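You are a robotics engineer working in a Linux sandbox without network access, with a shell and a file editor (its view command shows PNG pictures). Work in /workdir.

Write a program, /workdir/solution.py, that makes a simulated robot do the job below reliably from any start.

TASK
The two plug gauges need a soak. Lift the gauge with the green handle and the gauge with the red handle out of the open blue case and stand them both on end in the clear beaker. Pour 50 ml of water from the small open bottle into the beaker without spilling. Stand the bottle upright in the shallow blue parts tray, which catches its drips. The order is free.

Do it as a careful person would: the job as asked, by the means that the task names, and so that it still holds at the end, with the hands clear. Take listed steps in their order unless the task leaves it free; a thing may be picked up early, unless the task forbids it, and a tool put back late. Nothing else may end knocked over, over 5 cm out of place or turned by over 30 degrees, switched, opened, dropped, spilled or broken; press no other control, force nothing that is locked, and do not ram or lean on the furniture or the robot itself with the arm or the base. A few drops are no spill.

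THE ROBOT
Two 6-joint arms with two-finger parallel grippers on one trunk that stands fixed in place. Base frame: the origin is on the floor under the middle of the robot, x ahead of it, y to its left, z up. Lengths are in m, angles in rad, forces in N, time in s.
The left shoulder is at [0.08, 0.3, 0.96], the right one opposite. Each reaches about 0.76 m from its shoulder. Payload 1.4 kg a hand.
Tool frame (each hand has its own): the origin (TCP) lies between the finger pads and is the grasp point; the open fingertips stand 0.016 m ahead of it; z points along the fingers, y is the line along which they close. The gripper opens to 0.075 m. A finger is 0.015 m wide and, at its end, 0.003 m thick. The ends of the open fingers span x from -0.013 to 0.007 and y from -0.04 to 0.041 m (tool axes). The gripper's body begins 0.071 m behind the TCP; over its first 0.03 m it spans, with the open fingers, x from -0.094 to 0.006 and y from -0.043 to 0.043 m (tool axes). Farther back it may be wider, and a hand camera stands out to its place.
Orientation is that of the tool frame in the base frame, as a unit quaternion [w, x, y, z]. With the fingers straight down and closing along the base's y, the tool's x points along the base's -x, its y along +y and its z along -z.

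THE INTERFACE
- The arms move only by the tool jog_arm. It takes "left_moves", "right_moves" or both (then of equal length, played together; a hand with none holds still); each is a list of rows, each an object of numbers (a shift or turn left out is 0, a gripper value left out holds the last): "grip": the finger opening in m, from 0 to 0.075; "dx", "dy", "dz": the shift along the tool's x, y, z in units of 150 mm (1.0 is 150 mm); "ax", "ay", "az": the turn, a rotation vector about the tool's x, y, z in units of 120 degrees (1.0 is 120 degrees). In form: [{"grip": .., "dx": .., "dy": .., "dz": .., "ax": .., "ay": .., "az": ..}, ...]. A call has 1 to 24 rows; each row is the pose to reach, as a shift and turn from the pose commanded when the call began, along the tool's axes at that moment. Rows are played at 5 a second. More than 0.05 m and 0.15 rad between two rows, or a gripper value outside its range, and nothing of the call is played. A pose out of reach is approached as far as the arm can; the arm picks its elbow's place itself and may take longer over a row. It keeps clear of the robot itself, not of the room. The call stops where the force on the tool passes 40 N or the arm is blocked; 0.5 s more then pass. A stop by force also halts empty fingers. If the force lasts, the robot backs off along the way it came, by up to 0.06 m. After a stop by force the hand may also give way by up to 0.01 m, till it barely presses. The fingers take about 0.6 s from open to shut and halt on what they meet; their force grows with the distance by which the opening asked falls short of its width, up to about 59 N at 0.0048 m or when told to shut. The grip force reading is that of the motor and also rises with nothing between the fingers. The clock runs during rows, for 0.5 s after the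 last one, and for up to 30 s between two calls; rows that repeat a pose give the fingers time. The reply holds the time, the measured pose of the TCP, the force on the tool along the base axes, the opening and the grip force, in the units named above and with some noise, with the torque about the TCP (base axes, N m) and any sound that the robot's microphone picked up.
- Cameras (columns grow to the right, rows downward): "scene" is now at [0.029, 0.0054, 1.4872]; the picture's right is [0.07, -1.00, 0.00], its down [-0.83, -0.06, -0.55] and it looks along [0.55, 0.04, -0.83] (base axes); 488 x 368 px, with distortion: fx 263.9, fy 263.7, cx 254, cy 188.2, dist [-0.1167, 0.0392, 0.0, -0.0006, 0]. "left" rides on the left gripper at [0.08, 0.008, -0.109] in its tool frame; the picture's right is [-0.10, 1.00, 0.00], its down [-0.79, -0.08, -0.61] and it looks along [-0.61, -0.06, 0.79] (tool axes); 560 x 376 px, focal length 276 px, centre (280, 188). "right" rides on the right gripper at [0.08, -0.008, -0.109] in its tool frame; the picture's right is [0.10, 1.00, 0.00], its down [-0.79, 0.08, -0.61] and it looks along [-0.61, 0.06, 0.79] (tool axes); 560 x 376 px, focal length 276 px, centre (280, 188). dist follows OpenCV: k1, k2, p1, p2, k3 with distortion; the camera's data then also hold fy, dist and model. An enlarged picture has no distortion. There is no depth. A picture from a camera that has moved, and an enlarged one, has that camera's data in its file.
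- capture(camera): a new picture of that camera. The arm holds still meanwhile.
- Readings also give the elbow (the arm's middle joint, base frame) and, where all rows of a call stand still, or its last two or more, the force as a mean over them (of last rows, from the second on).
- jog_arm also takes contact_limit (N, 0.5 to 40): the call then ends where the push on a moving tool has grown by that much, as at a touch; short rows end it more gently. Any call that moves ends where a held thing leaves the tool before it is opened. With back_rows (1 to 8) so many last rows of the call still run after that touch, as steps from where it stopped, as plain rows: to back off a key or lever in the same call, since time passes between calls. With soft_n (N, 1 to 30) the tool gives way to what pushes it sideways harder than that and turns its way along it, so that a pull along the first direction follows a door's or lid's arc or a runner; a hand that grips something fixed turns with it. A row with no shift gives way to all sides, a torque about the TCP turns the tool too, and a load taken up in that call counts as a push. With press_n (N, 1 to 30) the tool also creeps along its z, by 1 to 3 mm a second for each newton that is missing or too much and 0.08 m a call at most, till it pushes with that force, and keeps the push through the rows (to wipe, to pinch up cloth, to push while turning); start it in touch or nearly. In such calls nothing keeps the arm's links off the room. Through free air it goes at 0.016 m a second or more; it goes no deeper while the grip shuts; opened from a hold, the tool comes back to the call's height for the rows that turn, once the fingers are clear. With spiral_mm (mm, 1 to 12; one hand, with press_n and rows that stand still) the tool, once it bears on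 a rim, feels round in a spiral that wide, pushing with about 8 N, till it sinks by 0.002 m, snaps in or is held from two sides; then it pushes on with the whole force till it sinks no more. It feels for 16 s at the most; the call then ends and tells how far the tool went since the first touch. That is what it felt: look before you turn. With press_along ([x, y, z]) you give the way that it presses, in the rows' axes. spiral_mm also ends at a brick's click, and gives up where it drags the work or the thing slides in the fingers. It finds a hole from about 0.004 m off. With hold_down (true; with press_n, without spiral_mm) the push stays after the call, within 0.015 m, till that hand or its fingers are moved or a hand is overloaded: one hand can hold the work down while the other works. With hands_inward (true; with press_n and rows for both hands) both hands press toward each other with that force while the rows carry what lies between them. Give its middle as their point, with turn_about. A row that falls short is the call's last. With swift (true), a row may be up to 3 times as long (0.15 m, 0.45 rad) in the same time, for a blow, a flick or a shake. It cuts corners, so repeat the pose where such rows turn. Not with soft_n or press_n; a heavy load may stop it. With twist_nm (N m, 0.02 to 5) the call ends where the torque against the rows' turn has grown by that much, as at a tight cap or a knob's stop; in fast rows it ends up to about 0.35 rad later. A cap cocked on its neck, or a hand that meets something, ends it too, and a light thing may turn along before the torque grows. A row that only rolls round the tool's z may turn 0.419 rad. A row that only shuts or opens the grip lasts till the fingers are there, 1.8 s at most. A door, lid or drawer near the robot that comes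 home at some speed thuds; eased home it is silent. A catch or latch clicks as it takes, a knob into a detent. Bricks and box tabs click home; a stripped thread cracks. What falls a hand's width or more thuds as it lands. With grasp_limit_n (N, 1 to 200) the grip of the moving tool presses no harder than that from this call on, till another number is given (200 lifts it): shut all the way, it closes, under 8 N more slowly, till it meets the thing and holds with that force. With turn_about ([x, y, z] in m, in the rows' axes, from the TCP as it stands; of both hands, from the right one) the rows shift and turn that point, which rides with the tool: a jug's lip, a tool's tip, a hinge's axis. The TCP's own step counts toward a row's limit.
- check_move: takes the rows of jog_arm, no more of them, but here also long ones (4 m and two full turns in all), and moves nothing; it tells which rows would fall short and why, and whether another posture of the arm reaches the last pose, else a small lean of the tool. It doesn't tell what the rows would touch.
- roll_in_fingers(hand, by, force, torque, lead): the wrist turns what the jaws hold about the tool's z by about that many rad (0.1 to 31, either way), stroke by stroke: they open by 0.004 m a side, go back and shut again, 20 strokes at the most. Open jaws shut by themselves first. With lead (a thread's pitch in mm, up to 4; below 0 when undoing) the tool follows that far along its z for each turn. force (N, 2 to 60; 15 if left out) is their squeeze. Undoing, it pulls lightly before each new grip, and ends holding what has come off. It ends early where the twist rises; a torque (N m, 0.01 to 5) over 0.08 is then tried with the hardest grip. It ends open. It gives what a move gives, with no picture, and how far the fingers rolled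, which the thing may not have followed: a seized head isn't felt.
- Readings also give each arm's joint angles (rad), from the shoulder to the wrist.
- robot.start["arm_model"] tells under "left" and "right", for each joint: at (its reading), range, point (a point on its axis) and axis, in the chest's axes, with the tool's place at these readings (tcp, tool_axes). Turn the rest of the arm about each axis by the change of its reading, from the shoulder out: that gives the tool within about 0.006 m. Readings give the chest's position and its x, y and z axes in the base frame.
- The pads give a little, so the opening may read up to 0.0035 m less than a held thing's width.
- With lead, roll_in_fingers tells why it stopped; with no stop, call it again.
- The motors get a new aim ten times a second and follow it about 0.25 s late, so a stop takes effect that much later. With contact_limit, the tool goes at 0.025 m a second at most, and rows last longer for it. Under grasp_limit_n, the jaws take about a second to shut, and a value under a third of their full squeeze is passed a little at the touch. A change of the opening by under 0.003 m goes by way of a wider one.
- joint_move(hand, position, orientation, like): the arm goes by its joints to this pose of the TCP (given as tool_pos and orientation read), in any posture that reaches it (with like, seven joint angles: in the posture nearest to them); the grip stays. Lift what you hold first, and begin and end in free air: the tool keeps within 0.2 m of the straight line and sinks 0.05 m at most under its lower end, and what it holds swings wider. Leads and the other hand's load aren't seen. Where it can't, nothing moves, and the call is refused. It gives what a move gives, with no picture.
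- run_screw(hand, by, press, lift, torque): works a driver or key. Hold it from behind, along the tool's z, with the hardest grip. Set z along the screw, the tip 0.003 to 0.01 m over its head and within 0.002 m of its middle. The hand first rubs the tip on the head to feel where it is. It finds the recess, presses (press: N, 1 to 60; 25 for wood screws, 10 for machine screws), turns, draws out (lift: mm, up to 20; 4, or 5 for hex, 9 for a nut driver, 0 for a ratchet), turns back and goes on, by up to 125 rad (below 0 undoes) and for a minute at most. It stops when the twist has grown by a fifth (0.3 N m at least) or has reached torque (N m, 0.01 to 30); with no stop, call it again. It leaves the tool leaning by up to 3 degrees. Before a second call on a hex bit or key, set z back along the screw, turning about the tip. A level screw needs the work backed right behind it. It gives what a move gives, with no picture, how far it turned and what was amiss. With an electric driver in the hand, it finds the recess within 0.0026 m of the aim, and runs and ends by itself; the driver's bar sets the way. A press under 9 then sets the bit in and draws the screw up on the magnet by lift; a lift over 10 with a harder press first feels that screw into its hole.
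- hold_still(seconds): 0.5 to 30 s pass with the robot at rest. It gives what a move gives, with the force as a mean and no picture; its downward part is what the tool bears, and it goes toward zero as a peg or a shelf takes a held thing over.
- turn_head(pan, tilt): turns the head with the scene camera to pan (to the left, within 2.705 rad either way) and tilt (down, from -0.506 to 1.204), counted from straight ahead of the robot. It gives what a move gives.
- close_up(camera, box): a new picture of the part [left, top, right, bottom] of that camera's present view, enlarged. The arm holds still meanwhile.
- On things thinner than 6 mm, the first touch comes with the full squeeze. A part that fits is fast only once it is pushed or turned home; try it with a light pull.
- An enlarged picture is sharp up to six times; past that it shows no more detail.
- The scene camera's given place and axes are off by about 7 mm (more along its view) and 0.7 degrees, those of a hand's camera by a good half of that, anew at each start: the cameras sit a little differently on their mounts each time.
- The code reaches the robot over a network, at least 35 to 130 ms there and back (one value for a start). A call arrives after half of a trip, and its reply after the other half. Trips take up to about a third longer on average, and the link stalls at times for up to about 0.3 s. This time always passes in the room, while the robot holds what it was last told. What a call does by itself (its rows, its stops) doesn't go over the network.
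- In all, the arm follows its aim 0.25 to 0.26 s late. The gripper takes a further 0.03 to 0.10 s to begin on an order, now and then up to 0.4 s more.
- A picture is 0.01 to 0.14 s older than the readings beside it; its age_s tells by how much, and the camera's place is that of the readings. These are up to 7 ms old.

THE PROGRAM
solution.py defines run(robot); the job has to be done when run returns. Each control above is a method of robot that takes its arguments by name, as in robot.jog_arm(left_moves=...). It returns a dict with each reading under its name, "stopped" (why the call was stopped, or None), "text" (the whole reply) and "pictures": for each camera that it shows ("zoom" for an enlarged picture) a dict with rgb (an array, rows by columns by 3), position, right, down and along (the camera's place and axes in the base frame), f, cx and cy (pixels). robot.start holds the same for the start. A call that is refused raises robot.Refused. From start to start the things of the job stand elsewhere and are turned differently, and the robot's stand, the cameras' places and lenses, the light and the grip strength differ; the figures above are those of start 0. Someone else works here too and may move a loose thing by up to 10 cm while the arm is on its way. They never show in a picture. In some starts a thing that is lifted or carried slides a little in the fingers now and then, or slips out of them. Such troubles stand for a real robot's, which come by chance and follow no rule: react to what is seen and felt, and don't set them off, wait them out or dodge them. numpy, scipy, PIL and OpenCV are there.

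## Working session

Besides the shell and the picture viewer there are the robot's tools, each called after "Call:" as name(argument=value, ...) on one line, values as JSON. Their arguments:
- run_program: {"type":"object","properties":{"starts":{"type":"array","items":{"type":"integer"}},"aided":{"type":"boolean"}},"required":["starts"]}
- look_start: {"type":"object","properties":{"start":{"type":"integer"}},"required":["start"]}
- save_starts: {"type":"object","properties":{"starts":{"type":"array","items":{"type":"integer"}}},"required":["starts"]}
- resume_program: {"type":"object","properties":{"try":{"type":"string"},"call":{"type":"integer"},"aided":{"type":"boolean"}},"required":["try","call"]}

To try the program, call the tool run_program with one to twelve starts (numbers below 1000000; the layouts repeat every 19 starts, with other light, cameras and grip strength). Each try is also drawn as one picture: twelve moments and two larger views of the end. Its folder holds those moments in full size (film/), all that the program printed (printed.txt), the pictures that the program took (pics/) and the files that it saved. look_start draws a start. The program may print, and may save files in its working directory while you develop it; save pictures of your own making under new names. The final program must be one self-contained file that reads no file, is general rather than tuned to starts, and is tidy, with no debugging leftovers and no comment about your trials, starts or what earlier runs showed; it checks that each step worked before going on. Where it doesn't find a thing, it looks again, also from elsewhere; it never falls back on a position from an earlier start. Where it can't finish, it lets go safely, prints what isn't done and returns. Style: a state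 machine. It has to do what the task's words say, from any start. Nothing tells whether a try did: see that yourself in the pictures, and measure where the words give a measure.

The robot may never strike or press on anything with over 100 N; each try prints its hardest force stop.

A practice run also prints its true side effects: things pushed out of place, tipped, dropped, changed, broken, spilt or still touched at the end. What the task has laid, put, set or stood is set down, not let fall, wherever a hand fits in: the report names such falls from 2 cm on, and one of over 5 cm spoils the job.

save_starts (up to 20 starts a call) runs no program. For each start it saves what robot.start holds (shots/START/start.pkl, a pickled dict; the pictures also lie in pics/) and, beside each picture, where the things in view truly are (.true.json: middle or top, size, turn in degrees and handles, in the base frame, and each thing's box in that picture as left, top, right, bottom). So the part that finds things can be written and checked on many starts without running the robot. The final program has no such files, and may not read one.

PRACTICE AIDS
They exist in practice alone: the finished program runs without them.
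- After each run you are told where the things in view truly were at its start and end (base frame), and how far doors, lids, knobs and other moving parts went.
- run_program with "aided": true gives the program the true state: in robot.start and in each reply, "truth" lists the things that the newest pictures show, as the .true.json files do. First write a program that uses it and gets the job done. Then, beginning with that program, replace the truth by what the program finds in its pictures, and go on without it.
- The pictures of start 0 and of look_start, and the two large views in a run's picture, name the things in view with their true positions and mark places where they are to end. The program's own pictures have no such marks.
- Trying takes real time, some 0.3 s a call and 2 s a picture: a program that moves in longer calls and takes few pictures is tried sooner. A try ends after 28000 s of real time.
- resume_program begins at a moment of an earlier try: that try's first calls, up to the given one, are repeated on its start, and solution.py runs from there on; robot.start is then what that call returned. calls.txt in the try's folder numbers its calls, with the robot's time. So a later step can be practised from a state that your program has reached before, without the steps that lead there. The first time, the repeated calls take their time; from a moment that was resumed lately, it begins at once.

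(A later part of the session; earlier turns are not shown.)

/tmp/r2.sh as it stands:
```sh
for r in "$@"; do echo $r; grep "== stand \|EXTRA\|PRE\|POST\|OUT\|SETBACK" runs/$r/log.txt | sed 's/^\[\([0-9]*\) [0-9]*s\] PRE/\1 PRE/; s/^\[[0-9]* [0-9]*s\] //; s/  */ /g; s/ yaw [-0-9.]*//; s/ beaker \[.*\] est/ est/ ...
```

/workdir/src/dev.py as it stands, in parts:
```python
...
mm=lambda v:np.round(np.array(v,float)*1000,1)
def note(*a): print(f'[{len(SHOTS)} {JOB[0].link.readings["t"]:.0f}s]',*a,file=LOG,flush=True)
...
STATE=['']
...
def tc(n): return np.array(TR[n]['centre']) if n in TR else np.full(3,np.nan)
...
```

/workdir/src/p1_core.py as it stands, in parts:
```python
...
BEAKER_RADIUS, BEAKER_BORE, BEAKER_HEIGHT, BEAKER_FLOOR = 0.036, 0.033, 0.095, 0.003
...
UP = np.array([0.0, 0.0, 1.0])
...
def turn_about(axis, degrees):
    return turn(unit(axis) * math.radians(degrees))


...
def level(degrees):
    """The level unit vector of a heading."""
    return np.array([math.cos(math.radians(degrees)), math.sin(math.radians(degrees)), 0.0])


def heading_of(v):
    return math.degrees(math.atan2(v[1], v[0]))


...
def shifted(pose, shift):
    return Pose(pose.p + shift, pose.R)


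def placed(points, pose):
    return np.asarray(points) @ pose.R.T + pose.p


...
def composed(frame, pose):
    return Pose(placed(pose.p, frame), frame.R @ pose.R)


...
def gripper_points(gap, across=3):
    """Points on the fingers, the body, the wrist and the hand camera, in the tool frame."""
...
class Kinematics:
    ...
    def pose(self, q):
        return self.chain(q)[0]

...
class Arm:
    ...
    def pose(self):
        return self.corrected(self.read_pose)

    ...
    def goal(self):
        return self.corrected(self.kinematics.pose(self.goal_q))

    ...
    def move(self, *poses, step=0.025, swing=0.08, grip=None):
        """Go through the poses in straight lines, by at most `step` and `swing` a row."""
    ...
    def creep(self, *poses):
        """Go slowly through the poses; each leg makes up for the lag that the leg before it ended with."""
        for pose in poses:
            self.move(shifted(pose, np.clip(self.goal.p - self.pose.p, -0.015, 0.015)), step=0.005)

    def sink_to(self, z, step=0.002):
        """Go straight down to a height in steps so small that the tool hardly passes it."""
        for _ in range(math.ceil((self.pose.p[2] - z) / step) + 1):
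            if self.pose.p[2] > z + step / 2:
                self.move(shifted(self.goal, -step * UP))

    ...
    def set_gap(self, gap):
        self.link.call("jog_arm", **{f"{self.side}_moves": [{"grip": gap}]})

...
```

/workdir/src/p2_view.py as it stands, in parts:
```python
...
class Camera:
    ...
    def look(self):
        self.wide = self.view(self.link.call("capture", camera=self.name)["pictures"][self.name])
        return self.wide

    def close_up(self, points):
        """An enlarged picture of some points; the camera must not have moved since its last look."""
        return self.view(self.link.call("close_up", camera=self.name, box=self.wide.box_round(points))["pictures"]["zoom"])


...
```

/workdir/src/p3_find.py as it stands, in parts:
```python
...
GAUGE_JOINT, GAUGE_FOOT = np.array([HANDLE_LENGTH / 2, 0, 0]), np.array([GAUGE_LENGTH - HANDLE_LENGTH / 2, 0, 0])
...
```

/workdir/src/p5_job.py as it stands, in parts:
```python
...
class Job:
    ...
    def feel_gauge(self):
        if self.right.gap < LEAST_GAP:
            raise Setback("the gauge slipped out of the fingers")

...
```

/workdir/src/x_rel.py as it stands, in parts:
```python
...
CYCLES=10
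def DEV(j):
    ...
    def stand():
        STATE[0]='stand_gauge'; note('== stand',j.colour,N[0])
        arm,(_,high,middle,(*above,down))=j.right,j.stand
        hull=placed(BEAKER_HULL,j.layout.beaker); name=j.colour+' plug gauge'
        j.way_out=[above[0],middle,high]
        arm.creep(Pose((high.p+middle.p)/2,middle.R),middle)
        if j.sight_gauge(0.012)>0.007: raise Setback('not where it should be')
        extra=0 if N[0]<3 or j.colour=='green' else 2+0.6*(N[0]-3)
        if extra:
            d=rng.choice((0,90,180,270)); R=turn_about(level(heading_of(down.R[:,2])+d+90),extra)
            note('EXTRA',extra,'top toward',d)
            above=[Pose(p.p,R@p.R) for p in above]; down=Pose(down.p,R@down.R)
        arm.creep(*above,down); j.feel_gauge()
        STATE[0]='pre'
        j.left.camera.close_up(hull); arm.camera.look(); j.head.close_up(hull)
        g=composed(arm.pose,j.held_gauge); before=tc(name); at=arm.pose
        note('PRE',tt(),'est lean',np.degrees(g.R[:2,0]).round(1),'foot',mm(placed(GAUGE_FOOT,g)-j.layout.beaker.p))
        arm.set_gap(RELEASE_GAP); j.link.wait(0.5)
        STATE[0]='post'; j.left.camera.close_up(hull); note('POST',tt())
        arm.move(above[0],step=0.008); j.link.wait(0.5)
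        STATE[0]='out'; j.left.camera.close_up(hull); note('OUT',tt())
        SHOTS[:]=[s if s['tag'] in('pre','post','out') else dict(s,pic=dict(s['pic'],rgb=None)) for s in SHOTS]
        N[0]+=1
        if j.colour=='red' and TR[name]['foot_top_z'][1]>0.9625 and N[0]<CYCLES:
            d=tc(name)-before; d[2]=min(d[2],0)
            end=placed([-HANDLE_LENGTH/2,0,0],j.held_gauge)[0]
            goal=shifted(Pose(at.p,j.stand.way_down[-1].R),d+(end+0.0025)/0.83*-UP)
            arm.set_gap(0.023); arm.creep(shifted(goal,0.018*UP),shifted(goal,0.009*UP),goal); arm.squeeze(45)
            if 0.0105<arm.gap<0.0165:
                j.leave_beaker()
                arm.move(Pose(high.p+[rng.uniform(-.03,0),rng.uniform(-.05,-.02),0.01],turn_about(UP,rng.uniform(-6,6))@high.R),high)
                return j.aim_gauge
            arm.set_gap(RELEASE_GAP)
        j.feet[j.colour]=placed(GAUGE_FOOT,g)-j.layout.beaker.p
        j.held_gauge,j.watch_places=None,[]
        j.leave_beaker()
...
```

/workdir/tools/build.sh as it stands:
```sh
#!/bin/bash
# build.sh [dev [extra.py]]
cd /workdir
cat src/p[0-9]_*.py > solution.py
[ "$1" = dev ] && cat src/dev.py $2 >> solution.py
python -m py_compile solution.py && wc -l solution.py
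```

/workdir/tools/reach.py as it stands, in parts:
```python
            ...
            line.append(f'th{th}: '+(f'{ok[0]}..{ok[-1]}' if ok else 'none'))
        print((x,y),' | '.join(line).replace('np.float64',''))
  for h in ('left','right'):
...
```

```bash
cd /workdir; python - <<'E'
s=open('src/x_rel.py').read()
a=s.index("        extra=0 if N[0]<3"); b=s.index("        STATE[0]='pre'")
s=s[:a]+'''        ahead=level(heading_of(down.R[:,2]))
        if N[0]==0:
            p=shifted(down,-0.026*ahead); arm.creep(shifted(p,.04*UP),shifted(p,.026*UP),shifted(p,.016*UP)); b0=tc('sample beaker')
            for _ in range(14):
                arm.move(shifted(arm.goal,-.0015*UP)); g=composed(arm.pose,j.held_gauge); f=placed(GAUGE_FOOT,g)-j.layout.beaker.p
                b=gripper_points(arm.gap); b=np.concatenate([b-[0,0,z] for z in np.arange(0,.0048,.0004)]); P=placed(b[b[:,2]>-.07],arm.pose)-j.layout.beaker.p
                c=(P[np.hypot(P[:,0],P[:,1])>BEAKER_BORE,2].min()-BEAKER_HEIGHT)*1000
                note('PROBE',f'c {c:.1f} foot',mm(f@turn_about(UP,heading_of(ahead))),'true z',TR[name]['foot_top_z'][0],TR[name]['tilt'],'beaker',mm(tc('sample beaker')-b0),TR['sample beaker']['tilt'],'lag',mm(arm.pose.p[2]-arm.goal.p[2]))
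                if np.linalg.norm(tc('sample beaker')-b0)>.0015 or TR[name]['foot_top_z'][0]<.885 or c<-7: break
            arm.creep(shifted(p,.03*UP),middle); j.layout.beaker=shifted(j.layout.beaker,(tc('sample beaker')-b0)*[1,1,0])
        if j.colour=='red' and N[0]<CYCLES-1:
            d=-0.002*ahead+0.005*(N[0]%2)*UP; above=[shifted(p,d) for p in above]; down=shifted(down,d)
        arm.creep(*above); arm.sink_to(down.p[2]); j.feel_gauge()
'''+s[b:]
s=s.replace("j.left.camera.close_up(hull); arm.camera.look(); j.head.close_up(hull)","j.left.camera.close_up(hull)").replace("STATE[0]='post'; j.left.camera.close_up(hull); ","").replace("STATE[0]='out'; j.left.camera.close_up(hull); ","").replace("arm.set_gap(0.023)","arm.set_gap(0.022)")
open('src/x_rel.py','w').write(s)
E
tools/build.sh dev src/x_rel.py
```

```text
2204 solution.py
```

Call:
run_program(starts=[100,47,33,30], aided=true)

```text
start 100: the program ran to its end; ended at 552 s after 500 calls; force stops 0; side effects: none; picture: runs/043_start100/film.png
truly, at the start (base frame, m): green plug gauge middle [0.541, -0.1, 0.89], turned 180.0 degrees; sample beaker middle [0.44, 0.096, 0.927], turned 95.0 degrees; red plug gauge middle [0.491, -0.1, 0.89], turned 180.0 degrees; small water bottle middle [0.547, 0.407, 0.95], turned 143.0 degrees; parts tray top [0.42, 0.238, 0.884], turned 0.0 degrees; blue parts tray middle [0.42, 0.238, 0.889], turned 0.0 degrees; water bottle cap middle [0.45, 0.5, 0.887], turned -180.0 degrees; gauge case catch middle [0.449, -0.078, 0.905], slid to 0.022 (shut 0.0, open 0.022); blue gauge case middle [0.519, -0.1, 0.894], turned -180.0 degrees; gauge case lid middle [0.606, -0.101, 0.971], turned to 105.0 degrees (shut 0.0, open 105.0); belt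 speed dial middle [0.545, 0.64, 0.946], turned to 0.0 degrees (shut -90.0, open 90.0)
truly, at the end (base frame, m): green plug gauge middle [0.433, 0.117, 0.924], turned 145.0 degrees; sample beaker middle [0.433, 0.098, 0.927], turned 92.0 degrees; red plug gauge middle [0.433, 0.101, 0.917], turned -19.0 degrees; small water bottle middle [0.425, 0.245, 0.954], turned 72.0 degrees; parts tray top [0.42, 0.238, 0.884], turned 0.0 degrees; water bottle cap middle [0.45, 0.5, 0.887], turned -180.0 degrees; belt emergency stop middle [0.455, 0.64, 0.961], slid to 0.0 (shut 0.0, open 0.008); blue parts tray middle [0.42, 0.238, 0.889], turned 0.0 degrees; belt speed dial middle [0.545, 0.64, 0.946], turned to 0.0 degrees (shut -90.0, open 90.0); right lane switch middle [0.545, 0.735, 0.943], turned to 0.0 degrees (shut -45.0, open 45.0)
truly, parts that move: gauge case catch slides from 0 (shut) to 22 (open) mm: 22 at the start, 22 to 22 on the way, 22 at the end; gauge case lid turns from 0 (shut) to 105 (open) degrees: 105 at the start, 105 to 105 on the way, 105 at the end; belt speed dial turns from -90 (shut) to 90 (open) degrees: 0 at the start, 0 to 0 on the way, 0 at the end; right lane switch turns from -45 (shut) to 45 (open) degrees: 0 at the start, 0 to 0 on the way, 0 at the end; belt emergency stop slides from 0 (shut) to 8 (open) mm: 0 at the start, 0 to 0 on the way, 0 at the end
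50 ml are in the beaker. The job is done.

start 47: the program ran to its end; ended at 959 s after 869 calls; force stops 0; side effects: none; picture: runs/043_start47/film.png
truly, at the start (base frame, m): green plug gauge middle [0.491, -0.1, 0.89], turned 180.0 degrees; sample beaker middle [0.414, 0.074, 0.927], turned 8.0 degrees; red plug gauge middle [0.441, -0.1, 0.89], turned 180.0 degrees; small water bottle middle [0.438, 0.376, 0.95], turned 61.0 degrees; parts tray top [0.393, 0.206, 0.884], turned -180.0 degrees; blue parts tray middle [0.393, 0.206, 0.889], turned -180.0 degrees; water bottle cap middle [0.4, 0.5, 0.887], turned -180.0 degrees; gauge case catch middle [0.399, -0.078, 0.905], slid to 0.022 (shut 0.0, open 0.022)
truly, at the end (base frame, m): green plug gauge middle [0.448, -0.263, 0.886], turned -20.0 degrees; sample beaker middle [0.432, 0.081, 0.927], turned -8.0 degrees; red plug gauge middle [0.433, 0.082, 0.917], turned 115.0 degrees; small water bottle middle [0.392, 0.196, 0.954], turned 4.0 degrees; parts tray top [0.394, 0.204, 0.884], turned -180.0 degrees; water bottle cap middle [0.4, 0.5, 0.887], turned -180.0 degrees; belt emergency stop middle [0.405, 0.64, 0.961], slid to 0.0 (shut 0.0, open 0.008); belt speed dial middle [0.495, 0.64, 0.946], turned to 0.0 degrees (shut -90.0, open 90.0); blue parts tray middle [0.394, 0.204, 0.889], turned -180.0 degrees; right lane switch middle [0.495, 0.735, 0.943], turned to 0.0 degrees (shut -45.0, open 45.0)
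truly, parts that move: gauge case catch slides from 0 (shut) to 22 (open) mm: 22 at the start, 22 to 22 on the way, 22 at the end; gauge case lid turns from 0 (shut) to 105 (open) degrees: 105 at the start, 104.9 to 105 on the way, 104.9 at the end; belt emergency stop slides from 0 (shut) to 8 (open) mm: 0 at the start, 0 to 0 on the way, 0 at the end; belt speed dial turns from -90 (shut) to 90 (open) degrees: 0 at the start, 0 to 0 on the way, 0 at the end; right lane switch turns from -45 (shut) to 45 (open) degrees: 0 at the start, 0 to 0 on the way, 0 at the end
Setback in 'stand the red gauge': the beaker has been moved
Setback in 'stand the green gauge': the cameras do not both see the gauge over the beaker
Setback in 'stand the green gauge': the cameras do not both see the gauge over the beaker
Setback in 'stand the green gauge': the cameras do not both see the gauge over the beaker
Setback in 'stand the green gauge': the cameras do not both see the gauge over the beaker
Setback in 'stand the green gauge': the cameras do not both see the gauge over the beaker
Setback in 'stand the green gauge': the cameras do not both see the gauge over the beaker
Setback in 'stand the green gauge': the cameras do not both see the gauge over the beaker
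Setback in 'stand the green gauge': the cameras do not both see the gauge over the beaker
Setback in 'stand the green gauge': the cameras do not both see the gauge over the beaker
Setback in 'stand the green gauge': the cameras do not both see the gauge over the beaker
Setback in 'stand the green gauge': the cameras do not both see the gauge over the beaker
Setback in 'stand the green gauge': the cameras do not both see the gauge over the beaker
55 ml are in the beaker. Not done: stand the green gauge.

start 33: the program ran to its end; ended at 949 s after 952 calls; force stops 0; side effects: none; picture: runs/043_start33/film.png
truly, at the start (base frame, m): green plug gauge middle [0.491, -0.2, 0.89], turned 180.0 degrees; sample beaker middle [0.515, 0.001, 0.927], turned 42.0 degrees; red plug gauge middle [0.441, -0.2, 0.89], turned 180.0 degrees; small water bottle middle [0.488, 0.279, 0.95], turned -155.0 degrees; parts tray top [0.373, 0.2, 0.884], turned -91.0 degrees; blue parts tray middle [0.373, 0.2, 0.889], turned -91.0 degrees; water bottle cap middle [0.4, 0.4, 0.887], turned -180.0 degrees; belt emergency stop middle [0.405, 0.54, 0.961], slid to 0.0 (shut 0.0, open 0.008); belt speed dial middle [0.495, 0.54, 0.946], turned to 0.0 degrees (shut -90.0, open 90.0); gauge case catch middle [0.399, -0.178, 0.905], slid to 0.022 (shut 0.0, open 0.022); blue gauge case middle [0.469, -0.2, 0.894], turned -180.0 degrees; right lane switch middle [0.495, 0.635, 0.943], turned to 0.0 degrees (shut -45.0, open 45.0); gauge case lid middle [0.556, -0.201, 0.971], turned to 105.0 degrees (shut 0.0, open 105.0)
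truly, at the end (base frame, m): green plug gauge middle [0.53, 0.018, 0.924], turned 90.0 degrees; sample beaker middle [0.515, 0.006, 0.927], turned 42.0 degrees; red plug gauge middle [0.516, 0.017, 0.924], turned 120.0 degrees; small water bottle middle [0.373, 0.204, 0.954], turned -179.0 degrees; parts tray top [0.373, 0.2, 0.884], turned -91.0 degrees; belt emergency stop middle [0.405, 0.54, 0.961], slid to 0.0 (shut 0.0, open 0.008); water bottle cap middle [0.4, 0.4, 0.887], turned -180.0 degrees; belt speed dial middle [0.495, 0.54, 0.946], turned to 0.0 degrees (shut -90.0, open 90.0); right lane switch middle [0.495, 0.635, 0.943], turned to 0.0 degrees (shut -45.0, open 45.0); blue parts tray middle [0.373, 0.2, 0.889], turned -91.0 degrees; gauge case catch middle [0.4, -0.178, 0.905], slid to 0.022 (shut 0.0, open 0.022); left lane switch middle [0.495, 0.715, 0.943], turned to 0.0 degrees (shut -45.0, open 45.0); blue gauge case middle [0.47, -0.2, 0.894], turned 180.0 degrees
truly, parts that move: belt emergency stop slides from 0 (shut) to 8 (open) mm: 0 at the start, 0 to 0 on the way, 0 at the end; belt speed dial turns from -90 (shut) to 90 (open) degrees: 0 at the start, 0 to 0 on the way, 0 at the end; gauge case catch slides from 0 (shut) to 22 (open) mm: 22 at the start, 22 to 22 on the way, 22 at the end; right lane switch turns from -45 (shut) to 45 (open) degrees: 0 at the start, 0 to 0 on the way, 0 at the end; gauge case lid turns from 0 (shut) to 105 (open) degrees: 105 at the start, 105 to 105 on the way, 105 at the end; left lane switch turns from -45 (shut) to 45 (open) degrees: 0 at the start, 0 to 0 on the way, 0 at the end
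Setback in 'stand the green gauge': the green gauge is not to be seen
Setback in 'stand the green gauge': the green gauge is not to be seen
Setback in 'stand the green gauge': the green gauge is not to be seen
Setback in 'stand the green gauge': the green gauge is not to be seen
Setback in 'stand the green gauge': the green gauge is not to be seen
Setback in 'stand the green gauge': no way to the gauge is clear
Setback in 'stand the green gauge': the green gauge is not to be seen
Setback in 'stand the green gauge': the green gauge is not to be seen
Setback in 'stand the green gauge': the green gauge is not to be seen
Setback in 'stand the green gauge': the green gauge is not to be seen
Setback in 'stand the green gauge': the green gauge is not to be seen
Setback in 'stand the green gauge': the green gauge is not to be seen
48 ml are in the beaker. Not done: stand the green gauge.

start 30: the program ran to its end; ended at 615 s after 582 calls; force stops 0; side effects: none; picture: runs/043_start30/film.png
truly, at the start (base frame, m): green plug gauge middle [0.541, -0.15, 0.89], turned 180.0 degrees; sample beaker middle [0.531, -0.01, 0.927], turned -76.0 degrees; red plug gauge middle [0.491, -0.15, 0.89], turned 180.0 degrees; small water bottle middle [0.599, 0.299, 0.95], turned -119.0 degrees; parts tray top [0.428, 0.204, 0.884], turned -114.0 degrees; blue parts tray middle [0.428, 0.204, 0.889], turned -114.0 degrees; water bottle cap middle [0.45, 0.45, 0.887], turned -180.0 degrees; gauge case catch middle [0.449, -0.128, 0.905], slid to 0.022 (shut 0.0, open 0.022); blue gauge case middle [0.519, -0.15, 0.894], turned -180.0 degrees; belt emergency stop middle [0.455, 0.59, 0.961], slid to 0.0 (shut 0.0, open 0.008); gauge case lid middle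 [0.606, -0.151, 0.971], turned to 105.0 degrees (shut 0.0, open 105.0); belt speed dial middle [0.545, 0.59, 0.946], turned to 0.0 degrees (shut -90.0, open 90.0)
truly, at the end (base frame, m): green plug gauge middle [0.548, -0.013, 0.924], turned 93.0 degrees; sample beaker middle [0.53, -0.012, 0.927], turned -75.0 degrees; small water bottle middle [0.42, 0.219, 0.954], turned -173.0 degrees; parts tray top [0.429, 0.203, 0.884], turned -114.0 degrees; belt emergency stop middle [0.455, 0.59, 0.961], slid to 0.0 (shut 0.0, open 0.008); water bottle cap middle [0.45, 0.45, 0.887], turned -180.0 degrees; belt speed dial middle [0.545, 0.59, 0.946], turned to 0.0 degrees (shut -90.0, open 90.0); blue parts tray middle [0.429, 0.203, 0.889], turned -114.0 degrees; right lane switch middle [0.545, 0.685, 0.943], turned to 0.0 degrees (shut -45.0, open 45.0); gauge case catch middle [0.447, -0.127, 0.905], slid to 0.022 (shut 0.0, open 0.022)
truly, parts that move: gauge case catch slides from 0 (shut) to 22 (open) mm: 22 at the start, 22 to 22 on the way, 22 at the end; belt emergency stop slides from 0 (shut) to 8 (open) mm: 0 at the start, 0 to 0 on the way, 0 at the end; gauge case lid turns from 0 (shut) to 105 (open) degrees: 105 at the start, 105 to 105 on the way, 105 at the end; belt speed dial turns from -90 (shut) to 90 (open) degrees: 0 at the start, 0 to 0 on the way, 0 at the end; right lane switch turns from -45 (shut) to 45 (open) degrees: 0 at the start, 0 to 0 on the way, 0 at the end; left lane switch turns from -45 (shut) to 45 (open) degrees: 0 at the start, 0 to 0 on the way, 0 at the end
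50 ml are in the beaker. The job is done.
```

```bash
cd /workdir; for r in 100 47 33 30; do echo $r; grep PROBE runs/043_start$r/log.txt | sed 's/.*PROBE //; s/  */ /g; s/true z//' | tail -7; done; bash /tmp/r2.sh 043_start100 043_start47 043_start33 043_start30 | sed 's/tilt //g; s/ z \[0.884, 0.964\]/ UP/g; s/est lean//; s/SETBACK.*SETBACK/SETBACK../' | cut -c1-215
```

```text
100
c 0.2 foot [-11.6 0.2 14.6]  0.897 92 beaker [0. 0. 0.] 0 lag -3.3
c -0.8 foot [-11.6 0.7 13.6]  0.896 92 beaker [0. 0. 0.] 0 lag -2.8
c -3.2 foot [-12.5 0.8 11.4]  0.894 92 beaker [0. 0. 0.] 0 lag -3.6
c -3.7 foot [-12.1 0.5 10.9]  0.894 92 beaker [0. 0. 0.] 0 lag -2.6
c -3.7 foot [-11.1 0.2 10.7]  0.893 92 beaker [0. 0. 0.] 0 lag -1.3
c -3.8 foot [-10.8 -0.3 10.4]  0.893 92 beaker [0. 0. 0.] 0 lag -0.1
c -3.7 foot [-9.7 -0.5 10.2]  0.893 93 beaker [0. 0. 0.] 0 lag 1.1
47
c 1.6 foot [-12.2 0.9 11.9]  0.894 87 beaker [0. 0. 0.] 0 lag -7.7
c -0.3 foot [-11.7 0.5 9.5]  0.892 87 beaker [0. 0. 0.] 0 lag -8.6
c -0.7 foot [-11.4 0.7 9.1]  0.891 87 beaker [0. 0. 0.] 0 lag -7.5
c -2.6 foot [-10.9 1. 7.3]  0.89 87 beaker [0. 0. 0.] 0 lag -7.8
c -2.7 foot [-9.9 0.9 6.8]  0.889 88 beaker [0. 0. 0.] 0 lag -6.8
c -2.5 foot [-9.1 0.9 6.6]  0.889 88 beaker [0. 0. 0.] 0 lag -5.5
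c -2.4 foot [-8.2 1. 6.3]  0.889 88 beaker [0. 0. 0.] 0 lag -4.4
33
c -0.8 foot [-11.2 0.9 14. ]  0.896 89 beaker [0. 0. 0.] 0 lag -6.3
c -1.9 foot [-11.1 0.5 13. ]  0.895 89 beaker [0. 0. 0.] 0 lag -5.9
c -2.2 foot [-9.9 -0.2 12.4]  0.894 90 beaker [0. 0. 0.] 0 lag -5.0
c -1.9 foot [-9.1 -0.8 12.3]  0.894 90 beaker [0. 0. 0.] 0 lag -3.6
c -2.3 foot [-8.8 -1.3 11.9]  0.894 90 beaker [0. 0. 0.] 0 lag -2.5
c -2.5 foot [-8.5 -1.8 11.7]  0.894 90 beaker [0. 0. 0.] 0 lag -1.2
c -2.6 foot [-7.3 -2.7 11.4]  0.894 91 beaker [0. 0. 0.] 0 lag -0.2
30
c 0.3 foot [-11.4 0.5 11.4]  0.894 89 beaker [0. 0. 0.] 0 lag -2.5
c -1.5 foot [-11.8 0.6 9.6]  0.893 89 beaker [0. 0. 0.] 0 lag -2.8
c -3.1 foot [-11.2 -0. 8. ]  0.891 89 beaker [0. 0. 0.] 0 lag -2.9
c -2.7 foot [-10.5 0.1 7.9]  0.891 90 beaker [0. 0. 0.] 0 lag -1.5
c -3.0 foot [-10.2 0. 7.4]  0.891 90 beaker [0. 0. 0.] 0 lag -0.5
c -2.7 foot [-9.4 -0.7 7.4]  0.891 90 beaker [0. 0. 0.] 0 lag 1.0
c -3.5 foot [-9.3 -1.2 6.9]  0.89 90 beaker [0. 0. 0.] 0 lag 2.0
043_start100

 red 0 99 PRE 92 z [0.89, 0.971] at [ 5.2 12. ]  [-0.2 -0.6] foot [ 4.5 12. 8.3] POST 90 UP at [ 7.2 12. ] OUT 90 UP at [ 7.2 12. ] 
 red 1 107 PRE 92 z [0.892, 0.973] at [ 6.2 11. ]  [-0.5 -0.5] foot [ 4.5 11.5 10.6] POST 90 UP at [ 9.2 11. ] OUT 90 UP at [ 9.2 11. ] 
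 red 2 115 PRE 92 z [0.887, 0.968] at [ 6.2 10. ]  [-0.4 -0.5] foot [ 3.9 11.6 5.3] POST 91 UP at [ 8.2 10. ] OUT 90 UP at [ 9.2 10. ] 
 red 3 123 PRE 92 z [0.893, 0.974] at [ 6.2 13. ]  [-0.3 -0.5] foot [ 4.6 12.1 11.5] POST 90 UP at [ 8.2 13. ] OUT 90 UP at [ 8.2 13. ] 
 red 4 131 PRE 92 z [0.888, 0.969] at [7.2 8. ]  [-0.4 -0.5] foot [ 4.1 10.3 5.4] POST 91 UP at [8.2 9. ] OUT 90 UP at [9.2 8. ] 
 red 5 139 PRE 92 z [0.892, 0.973] at [6.2 9. ]  [-0.4 -0.9] foot [ 3.6 10.1 10.7] POST 90 UP at [8.2 9. ] OUT 90 UP at [8.2 9. ] 
 green 6 173 PRE 88 z [0.888, 0.968] at [ 1.1 18. ]  [-0.6 -0.8] foot [ 1.1 18.1 6.2] POST 90 UP at [ 0.1 17. ] OUT 90 UP at [ 0.1 17. ] 

043_start47

 red 0 110 PRE 87 z [0.887, 0.968] at [7. 8.8]  [-0.8 -1.2] foot [ 6.2 10. 4.7] POST 90 UP at [6. 6.8] OUT 90 UP at [6. 6.8] 
 red 1 118 PRE 87 z [0.895, 0.975] at [8. 6.8]  [-0.8 -1.2] foot [ 7.6 8. 13.8] POST 90 UP at [6. 4.8] OUT 90 UP at [6. 4.8] 
 red 2 126 PRE 87 z [0.884, 0.965] at [6. 7.8]  [-0.9 -1.2] foot [7.1 7.6 2. ] POST 90 UP at [5. 5.8] OUT 90 UP at [5. 5.8] 
 red 3 138 PRE 86 z [0.89, 0.971] at [8. 5.8]  [-1.1 -1.2] foot [ 6.4 8.6 10.4] POST 90 UP at [5. 5.8] OUT 90 UP at [5. 5.8] 
 red 4 146 PRE 87 z [0.885, 0.966] at [7. 8.8]  [-1. -1.1] foot [7.4 9.9 4.8] POST 90 UP at [5. 7.8] OUT 90 UP at [5. 7.8] 
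 red 5 154 PRE 86 z [0.89, 0.971] at [7. 5.8]  [-1.1 -1.2] foot [ 6.2 8.5 11. ] POST 90 UP at [4. 5.8] OUT 90 UP at [4. 5.8] 
 red 6 162 PRE 87 z [0.888, 0.969] at [6. 7.8]  [-0.8 -1.4] foot [7.9 9.9 6.7] POST 90 UP at [4. 5.9] OUT 90 UP at [4. 5.9] SETBACK the beaker has been moved 
 red 7 183 PRE 90 z [0.898, 0.979] at [7. 8.9]  [-0.3 -0.8] foot [ 9.5 10.4 16.1] POST 90 UP at [5. 9.1] OUT 90 UP at [5. 9.1] SETBACK.. the cameras 

043_start33

 red 0 101 PRE 89 z [0.887, 0.967] at [ 2.5 11.7]  [-1.2 -0.5] foot [ 3.3 12.3 6. ] POST 90 UP at [ 1.5 11.7] OUT 90 UP at [ 1.5 11.7] 
 red 1 113 PRE 89 z [0.893, 0.973] at [ 1.5 11.7]  [-1.3 -0.7] foot [ 2. 12.5 11.7] POST 90 UP at [ 1.5 10.7] OUT 90 UP at [ 1.5 10.7] 
 red 2 125 PRE 89 z [0.888, 0.968] at [ 1.5 10.7]  [-1.1 -0.7] foot [ 2.1 11.4 5.9] POST 90 UP at [ 1.5 10.7] OUT 90 UP at [ 1.5 10.7] 
 red 3 133 PRE 89 z [0.894, 0.974] at [ 1.5 11.7]  [-1.1 -0.7] foot [ 2.9 12.5 11.1] POST 90 UP at [ 0.5 11.7] OUT 90 UP at [ 0.5 11.7] 
 red 4 145 PRE 89 z [0.889, 0.969] at [1.5 9.7]  [-1.1 -0.7] foot [ 2.5 10.2 6.5] POST 90 UP at [0.5 8.7] OUT 90 UP at [0.5 8.7] 
 red 5 157 PRE 89 z [0.895, 0.976] at [ 1.5 11.7]  [-1. -0.5] foot [ 3. 12.6 13.4] POST 90 UP at [-0.5 10.6] OUT 90 UP at [-0.5 10.6] 
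 red 6 165 PRE 89 z [0.889, 0.969] at [ 2.5 10.6]  [-1. -0.5] foot [ 3.6 10.5 6.6] POST 90 UP at [1.5 9.6] OUT 90 UP at [1.5 9.6] 
 red 7 173 PRE 89 z [0.892, 0.973] at [1.5 8.6]  [-1.1 -0.4] foot [ 1.6 10.5 10. ] POST 90 UP at [-0.5 7.6] OUT 90 UP at [-0.5 7.6] 
 red 8 181 PRE 89 z [0.888, 0.968] at [0.5 8.6]  [-1.2 -0.5] foot [ 0.8 10.4 5.4] POST 90 UP at [-0.5 7.6] OUT 90 UP at [-0.5 7.6] 
 red 9 193 PRE 89 z [0.889, 0.969] at [1.5 9.6]  [-1. -0.5] foot [ 3.3 12. 6.5] POST 89 UP at [0.5 8.7] OUT 90 UP at [-0.5 9.7] 
 green 10 226 PRE 90 z [0.894, 0.975] at [13.5 10.7]  [-0.6 -0.3] foot [17. 9.9 10.8] POST 90 UP at [13.5 10.7] OUT 90 UP at [13.5 10.7] SETBACK.. the green gauge is not

043_start30

 red 0 101 PRE 89 z [0.888, 0.968] at [ 3.5 13.9]  [-0.7 -0.4] foot [ 5.3 13.8 5.2] POST 90 UP at [ 2.5 13.9] OUT 90 UP at [ 2.5 13.9] 
 red 1 109 PRE 90 z [0.894, 0.974] at [ 3.5 12.9]  [-0.3 -0.3] foot [ 5.7 11.9 11.6] POST 90 UP at [ 3.5 11.9] OUT 90 UP at [ 3.5 11.9] 
 red 2 125 PRE 92 z [0.888, 0.968] at [9.5 5.9]  [-0.3 -0.3] foot [11. 5.6 6.7] POST 90 UP at [11.5 4.9] OUT 90 UP at [11.5 3.9] 
 red 3 133 PRE 91 z [0.892, 0.973] at [9.5 3.9]  [-0.2 -0.4] foot [ 9.5 4.8 11.8] POST 90 UP at [9.5 2.9] OUT 90 UP at [9.5 2.9] 
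 red 4 141 PRE 92 z [0.891, 0.972] at [6.5 4.9]  [-0.1 -0.3] foot [10.2 4.4 6.9] POST 90 UP at [7.5 4.9] OUT 90 UP at [7.5 3.9] 
 red 5 153 PRE 92 z [0.895, 0.975] at [9.5 2.9]  [-0.1 -0.2] foot [10.8 5.8 11.5] POST 90 UP at [10.5 1.9] OUT 90 UP at [10.5 1.9] 
 red 6 161 PRE 91 z [0.889, 0.969] at [7.5 1.9]  [-0.4 -0.4] foot [9.3 4.5 5.6] POST 90 UP at [8.5 0.9] OUT 90 UP at [8.5 0.9] 
 red 7 169 PRE 91 z [0.893, 0.974] at [7.5 1.9]  [-0.5 -0.5] foot [8.8 4. 9.7] POST 90 UP at [8.5 0.9] OUT 90 UP at [8.5 0.9] 
 green 8 202 PRE 90 z [0.885, 0.965] at [15.5 2.9]  [-0.9 -0.6] foot [13.8 3.1 5.2] POST 90 UP at [17.5 1.9] OUT 90 UP at [17.5 0.9] 
```

```bash
cd /workdir; f=runs/043_start47/log.txt; grep -n "inspect_beaker" $f | cut -c1-130 | head -8; grep -A75 "== post_watch stand the green" $f | grep "plan_watch\|fit_near_rim\|learn_error\|cross_sights\|fit_held_gauge\|plan_gauge_stand" | sed 's/np.float64//g; s/  */ /g' | cut -c1-190 | head -24; echo; grep -A12 "PRE.*13.5 10.7" runs/043_start33/log.txt | cut -c1-170 | tail -7; grep "find_resting" runs/043_start33/log.txt | tail -30 | grep -v None | cut -c1-160; ls runs/043_start47/pics | wc -l
```

```text
10:[8 14s] inspect_beaker ml 0.0 case [ 0.472 -0.101] tray [0.397 0.202] bottle [0.439 0.37 ] beaker [0.418 0.073]
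77:[71 138s] inspect_beaker ml 55.3 case [ 0.472 -0.101] tray [0.397 0.203] bottle None beaker [0.418 0.073]
85:[80 168s] inspect_beaker ml 55.3 case [ 0.472 -0.101] tray [0.399 0.201] bottle [0.397 0.193] beaker [0.418 0.073]
269:[168 473s] inspect_beaker ml 55.3 case [ 0.47  -0.101] tray [0.399 0.201] bottle [0.397 0.194] beaker [0.423 0.072]
297:[187 526s] inspect_beaker ml 55.3 case [ 0.47  -0.101] tray [0.399 0.201] bottle [0.397 0.193] beaker [0.435 0.079]
335:[213 629s] inspect_beaker ml 55.3 case [ 0.47  -0.101] tray [0.399 0.201] bottle [0.397 0.194] beaker [0.435 0.079]
350:[228 657s] inspect_beaker ml 55.3 case [ 0.47  -0.101] tray [0.399 0.201] bottle [0.397 0.194] beaker [0.435 0.079]
365:[243 685s] inspect_beaker ml 55.3 case [ 0.47  -0.101] tray [0.399 0.201] bottle [0.397 0.194] beaker [0.435 0.079]
[198 599s] plan_watch -55/56
[202 604s] fit_near_rim 0.59 el 23 rim off [ 0.7 -2.6 -1.6]
[202 604s] learn_error [ 1.6 6. -3.2] [0.3 3.6 0. ] scene off [ 0.8 -1.6 0. ]
[205 604s] plan_gauge_stand 66/34 /29 /22 score 17.8 room 6.8 [6.7] foot [12.1 5.7 6. ] lean 0
[206 616s] fit_held_gauge [-0.5 0. -0.2] 1.2deg 0.65 end [-0.1 -0.6 10.1] slant 34 est-true [ 2.9 1.1 -2.1] lean 12 true tilt 82 z [1.007, 1.089] at [-1. 5.3]
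[209 616s] cross_sights shares [(0.94), (0.5)] discord 0.3 lean [-3.4 -3. ]
[213 629s] plan_watch -55/47
[217 635s] fit_near_rim 0.51 el 29 rim off [-3.6 3.9 2.9]
[217 635s] learn_error [ 7.3 1.9 -10.3] [-1.4 5. 0. ] scene off [ 0.8 -1.6 0. ]
[220 635s] plan_gauge_stand 65/34 /29 /22 score 16.1 room 7.0 [6.9] foot [14. 2.9 6. ] lean 0
[221 644s] fit_held_gauge [ 0.1 -0. 0.3] 0.4deg 0.69 end [-0. -0.4 10.1] slant 34 est-true [ 2.5 0.6 -3.5] lean 12 true tilt 81 z [1.006, 1.087] at [-2. 3.3]
[224 644s] cross_sights shares [(0.91), (0.92)] discord 1.2 lean [-7.3 -4.2]
[228 657s] plan_watch -47/63
[232 663s] fit_near_rim 0.51 el 31 rim off [ 1.7 -1.1 -1.2]
[232 663s] learn_error [ 5.7 9.4 -2.2] [-0.4 5.7 0. ] scene off [ 0.8 -1.5 0. ]
[235 663s] plan_gauge_stand 65/34 /29 /22 score 16.1 room 7.0 [6.9] foot [14. 2.9 6. ] lean 0
[236 672s] fit_held_gauge [0.3 0. 0.2] 0.5deg 0.70 end [ 0.2 -0.5 10.3] slant 34 est-true [ 2.5 0.7 -3.3] lean 12 true tilt 81 z [1.003, 1.085] at [-2. 6.3]
[239 672s] cross_sights shares [(0.94), (0.96)] discord 0.6 lean [-9.2 -4.7]
[243 685s] plan_watch -47/50
[247 691s] fit_near_rim 0.54 el 20 rim off [-0.8 -0. 1.4]
[247 691s] learn_error [5.3 0.9 2.3] [2.2 4.6 0. ] scene off [ 0.8 -1.5 0. ]
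[250 691s] plan_gauge_stand 65/34 /29 /22 score 16.1 room 7.0 [6.9] foot [14. 3. 6.] lean 0
[251 699s] fit_held_gauge [-0.1 0. -0.1] 0.2deg 0.70 end [ 0.1 -0.6 10.2] slant 34 est-true [ 3. 0.7 -3.1] lean 12 true tilt 81 z [1.003, 1.085] at [-3. 4.3]
[254 699s] cross_sights shares [(0.96), (1.0)] discord 0.0 lean [-4.8 -3.6]

[230 671s] inspect_beaker ml 47.7 case [ 0.484 -0.2  ] tray [0.376 0.205] bottle [0.379 0.21 ] beaker [0.526 0.013]
[230 671s] == seek_gauge stand the green gauge
[239 679s] find_resting_gauge None
[241 687s] find_resting_gauge None
[241 691s] SETBACK the green gauge is not to be seen
[241 691s] == recover stand the green gauge
[241 692s] == survey look round
[73 148s] find_resting_gauge red in case [-29.3  12.4   9.7] -89 pitch 0 est-true [ 3.5 -5.8 -0.3]
[74 148s] find_resting_gauge green in case [21.9 12.5  9.7] -89 pitch 0 est-true [ 4.7 -4.9 -0.3]
[199 549s] find_resting_gauge green in case [22.1 12.6  9.7] -89 pitch 0 est-true [ 4.9 -4.9 -0.3]
[321 801s] find_resting_gauge green in case [174.8 180.9   6.2] -87 pitch 0 est-true [117.8 -52.5 -37.8]
766
```

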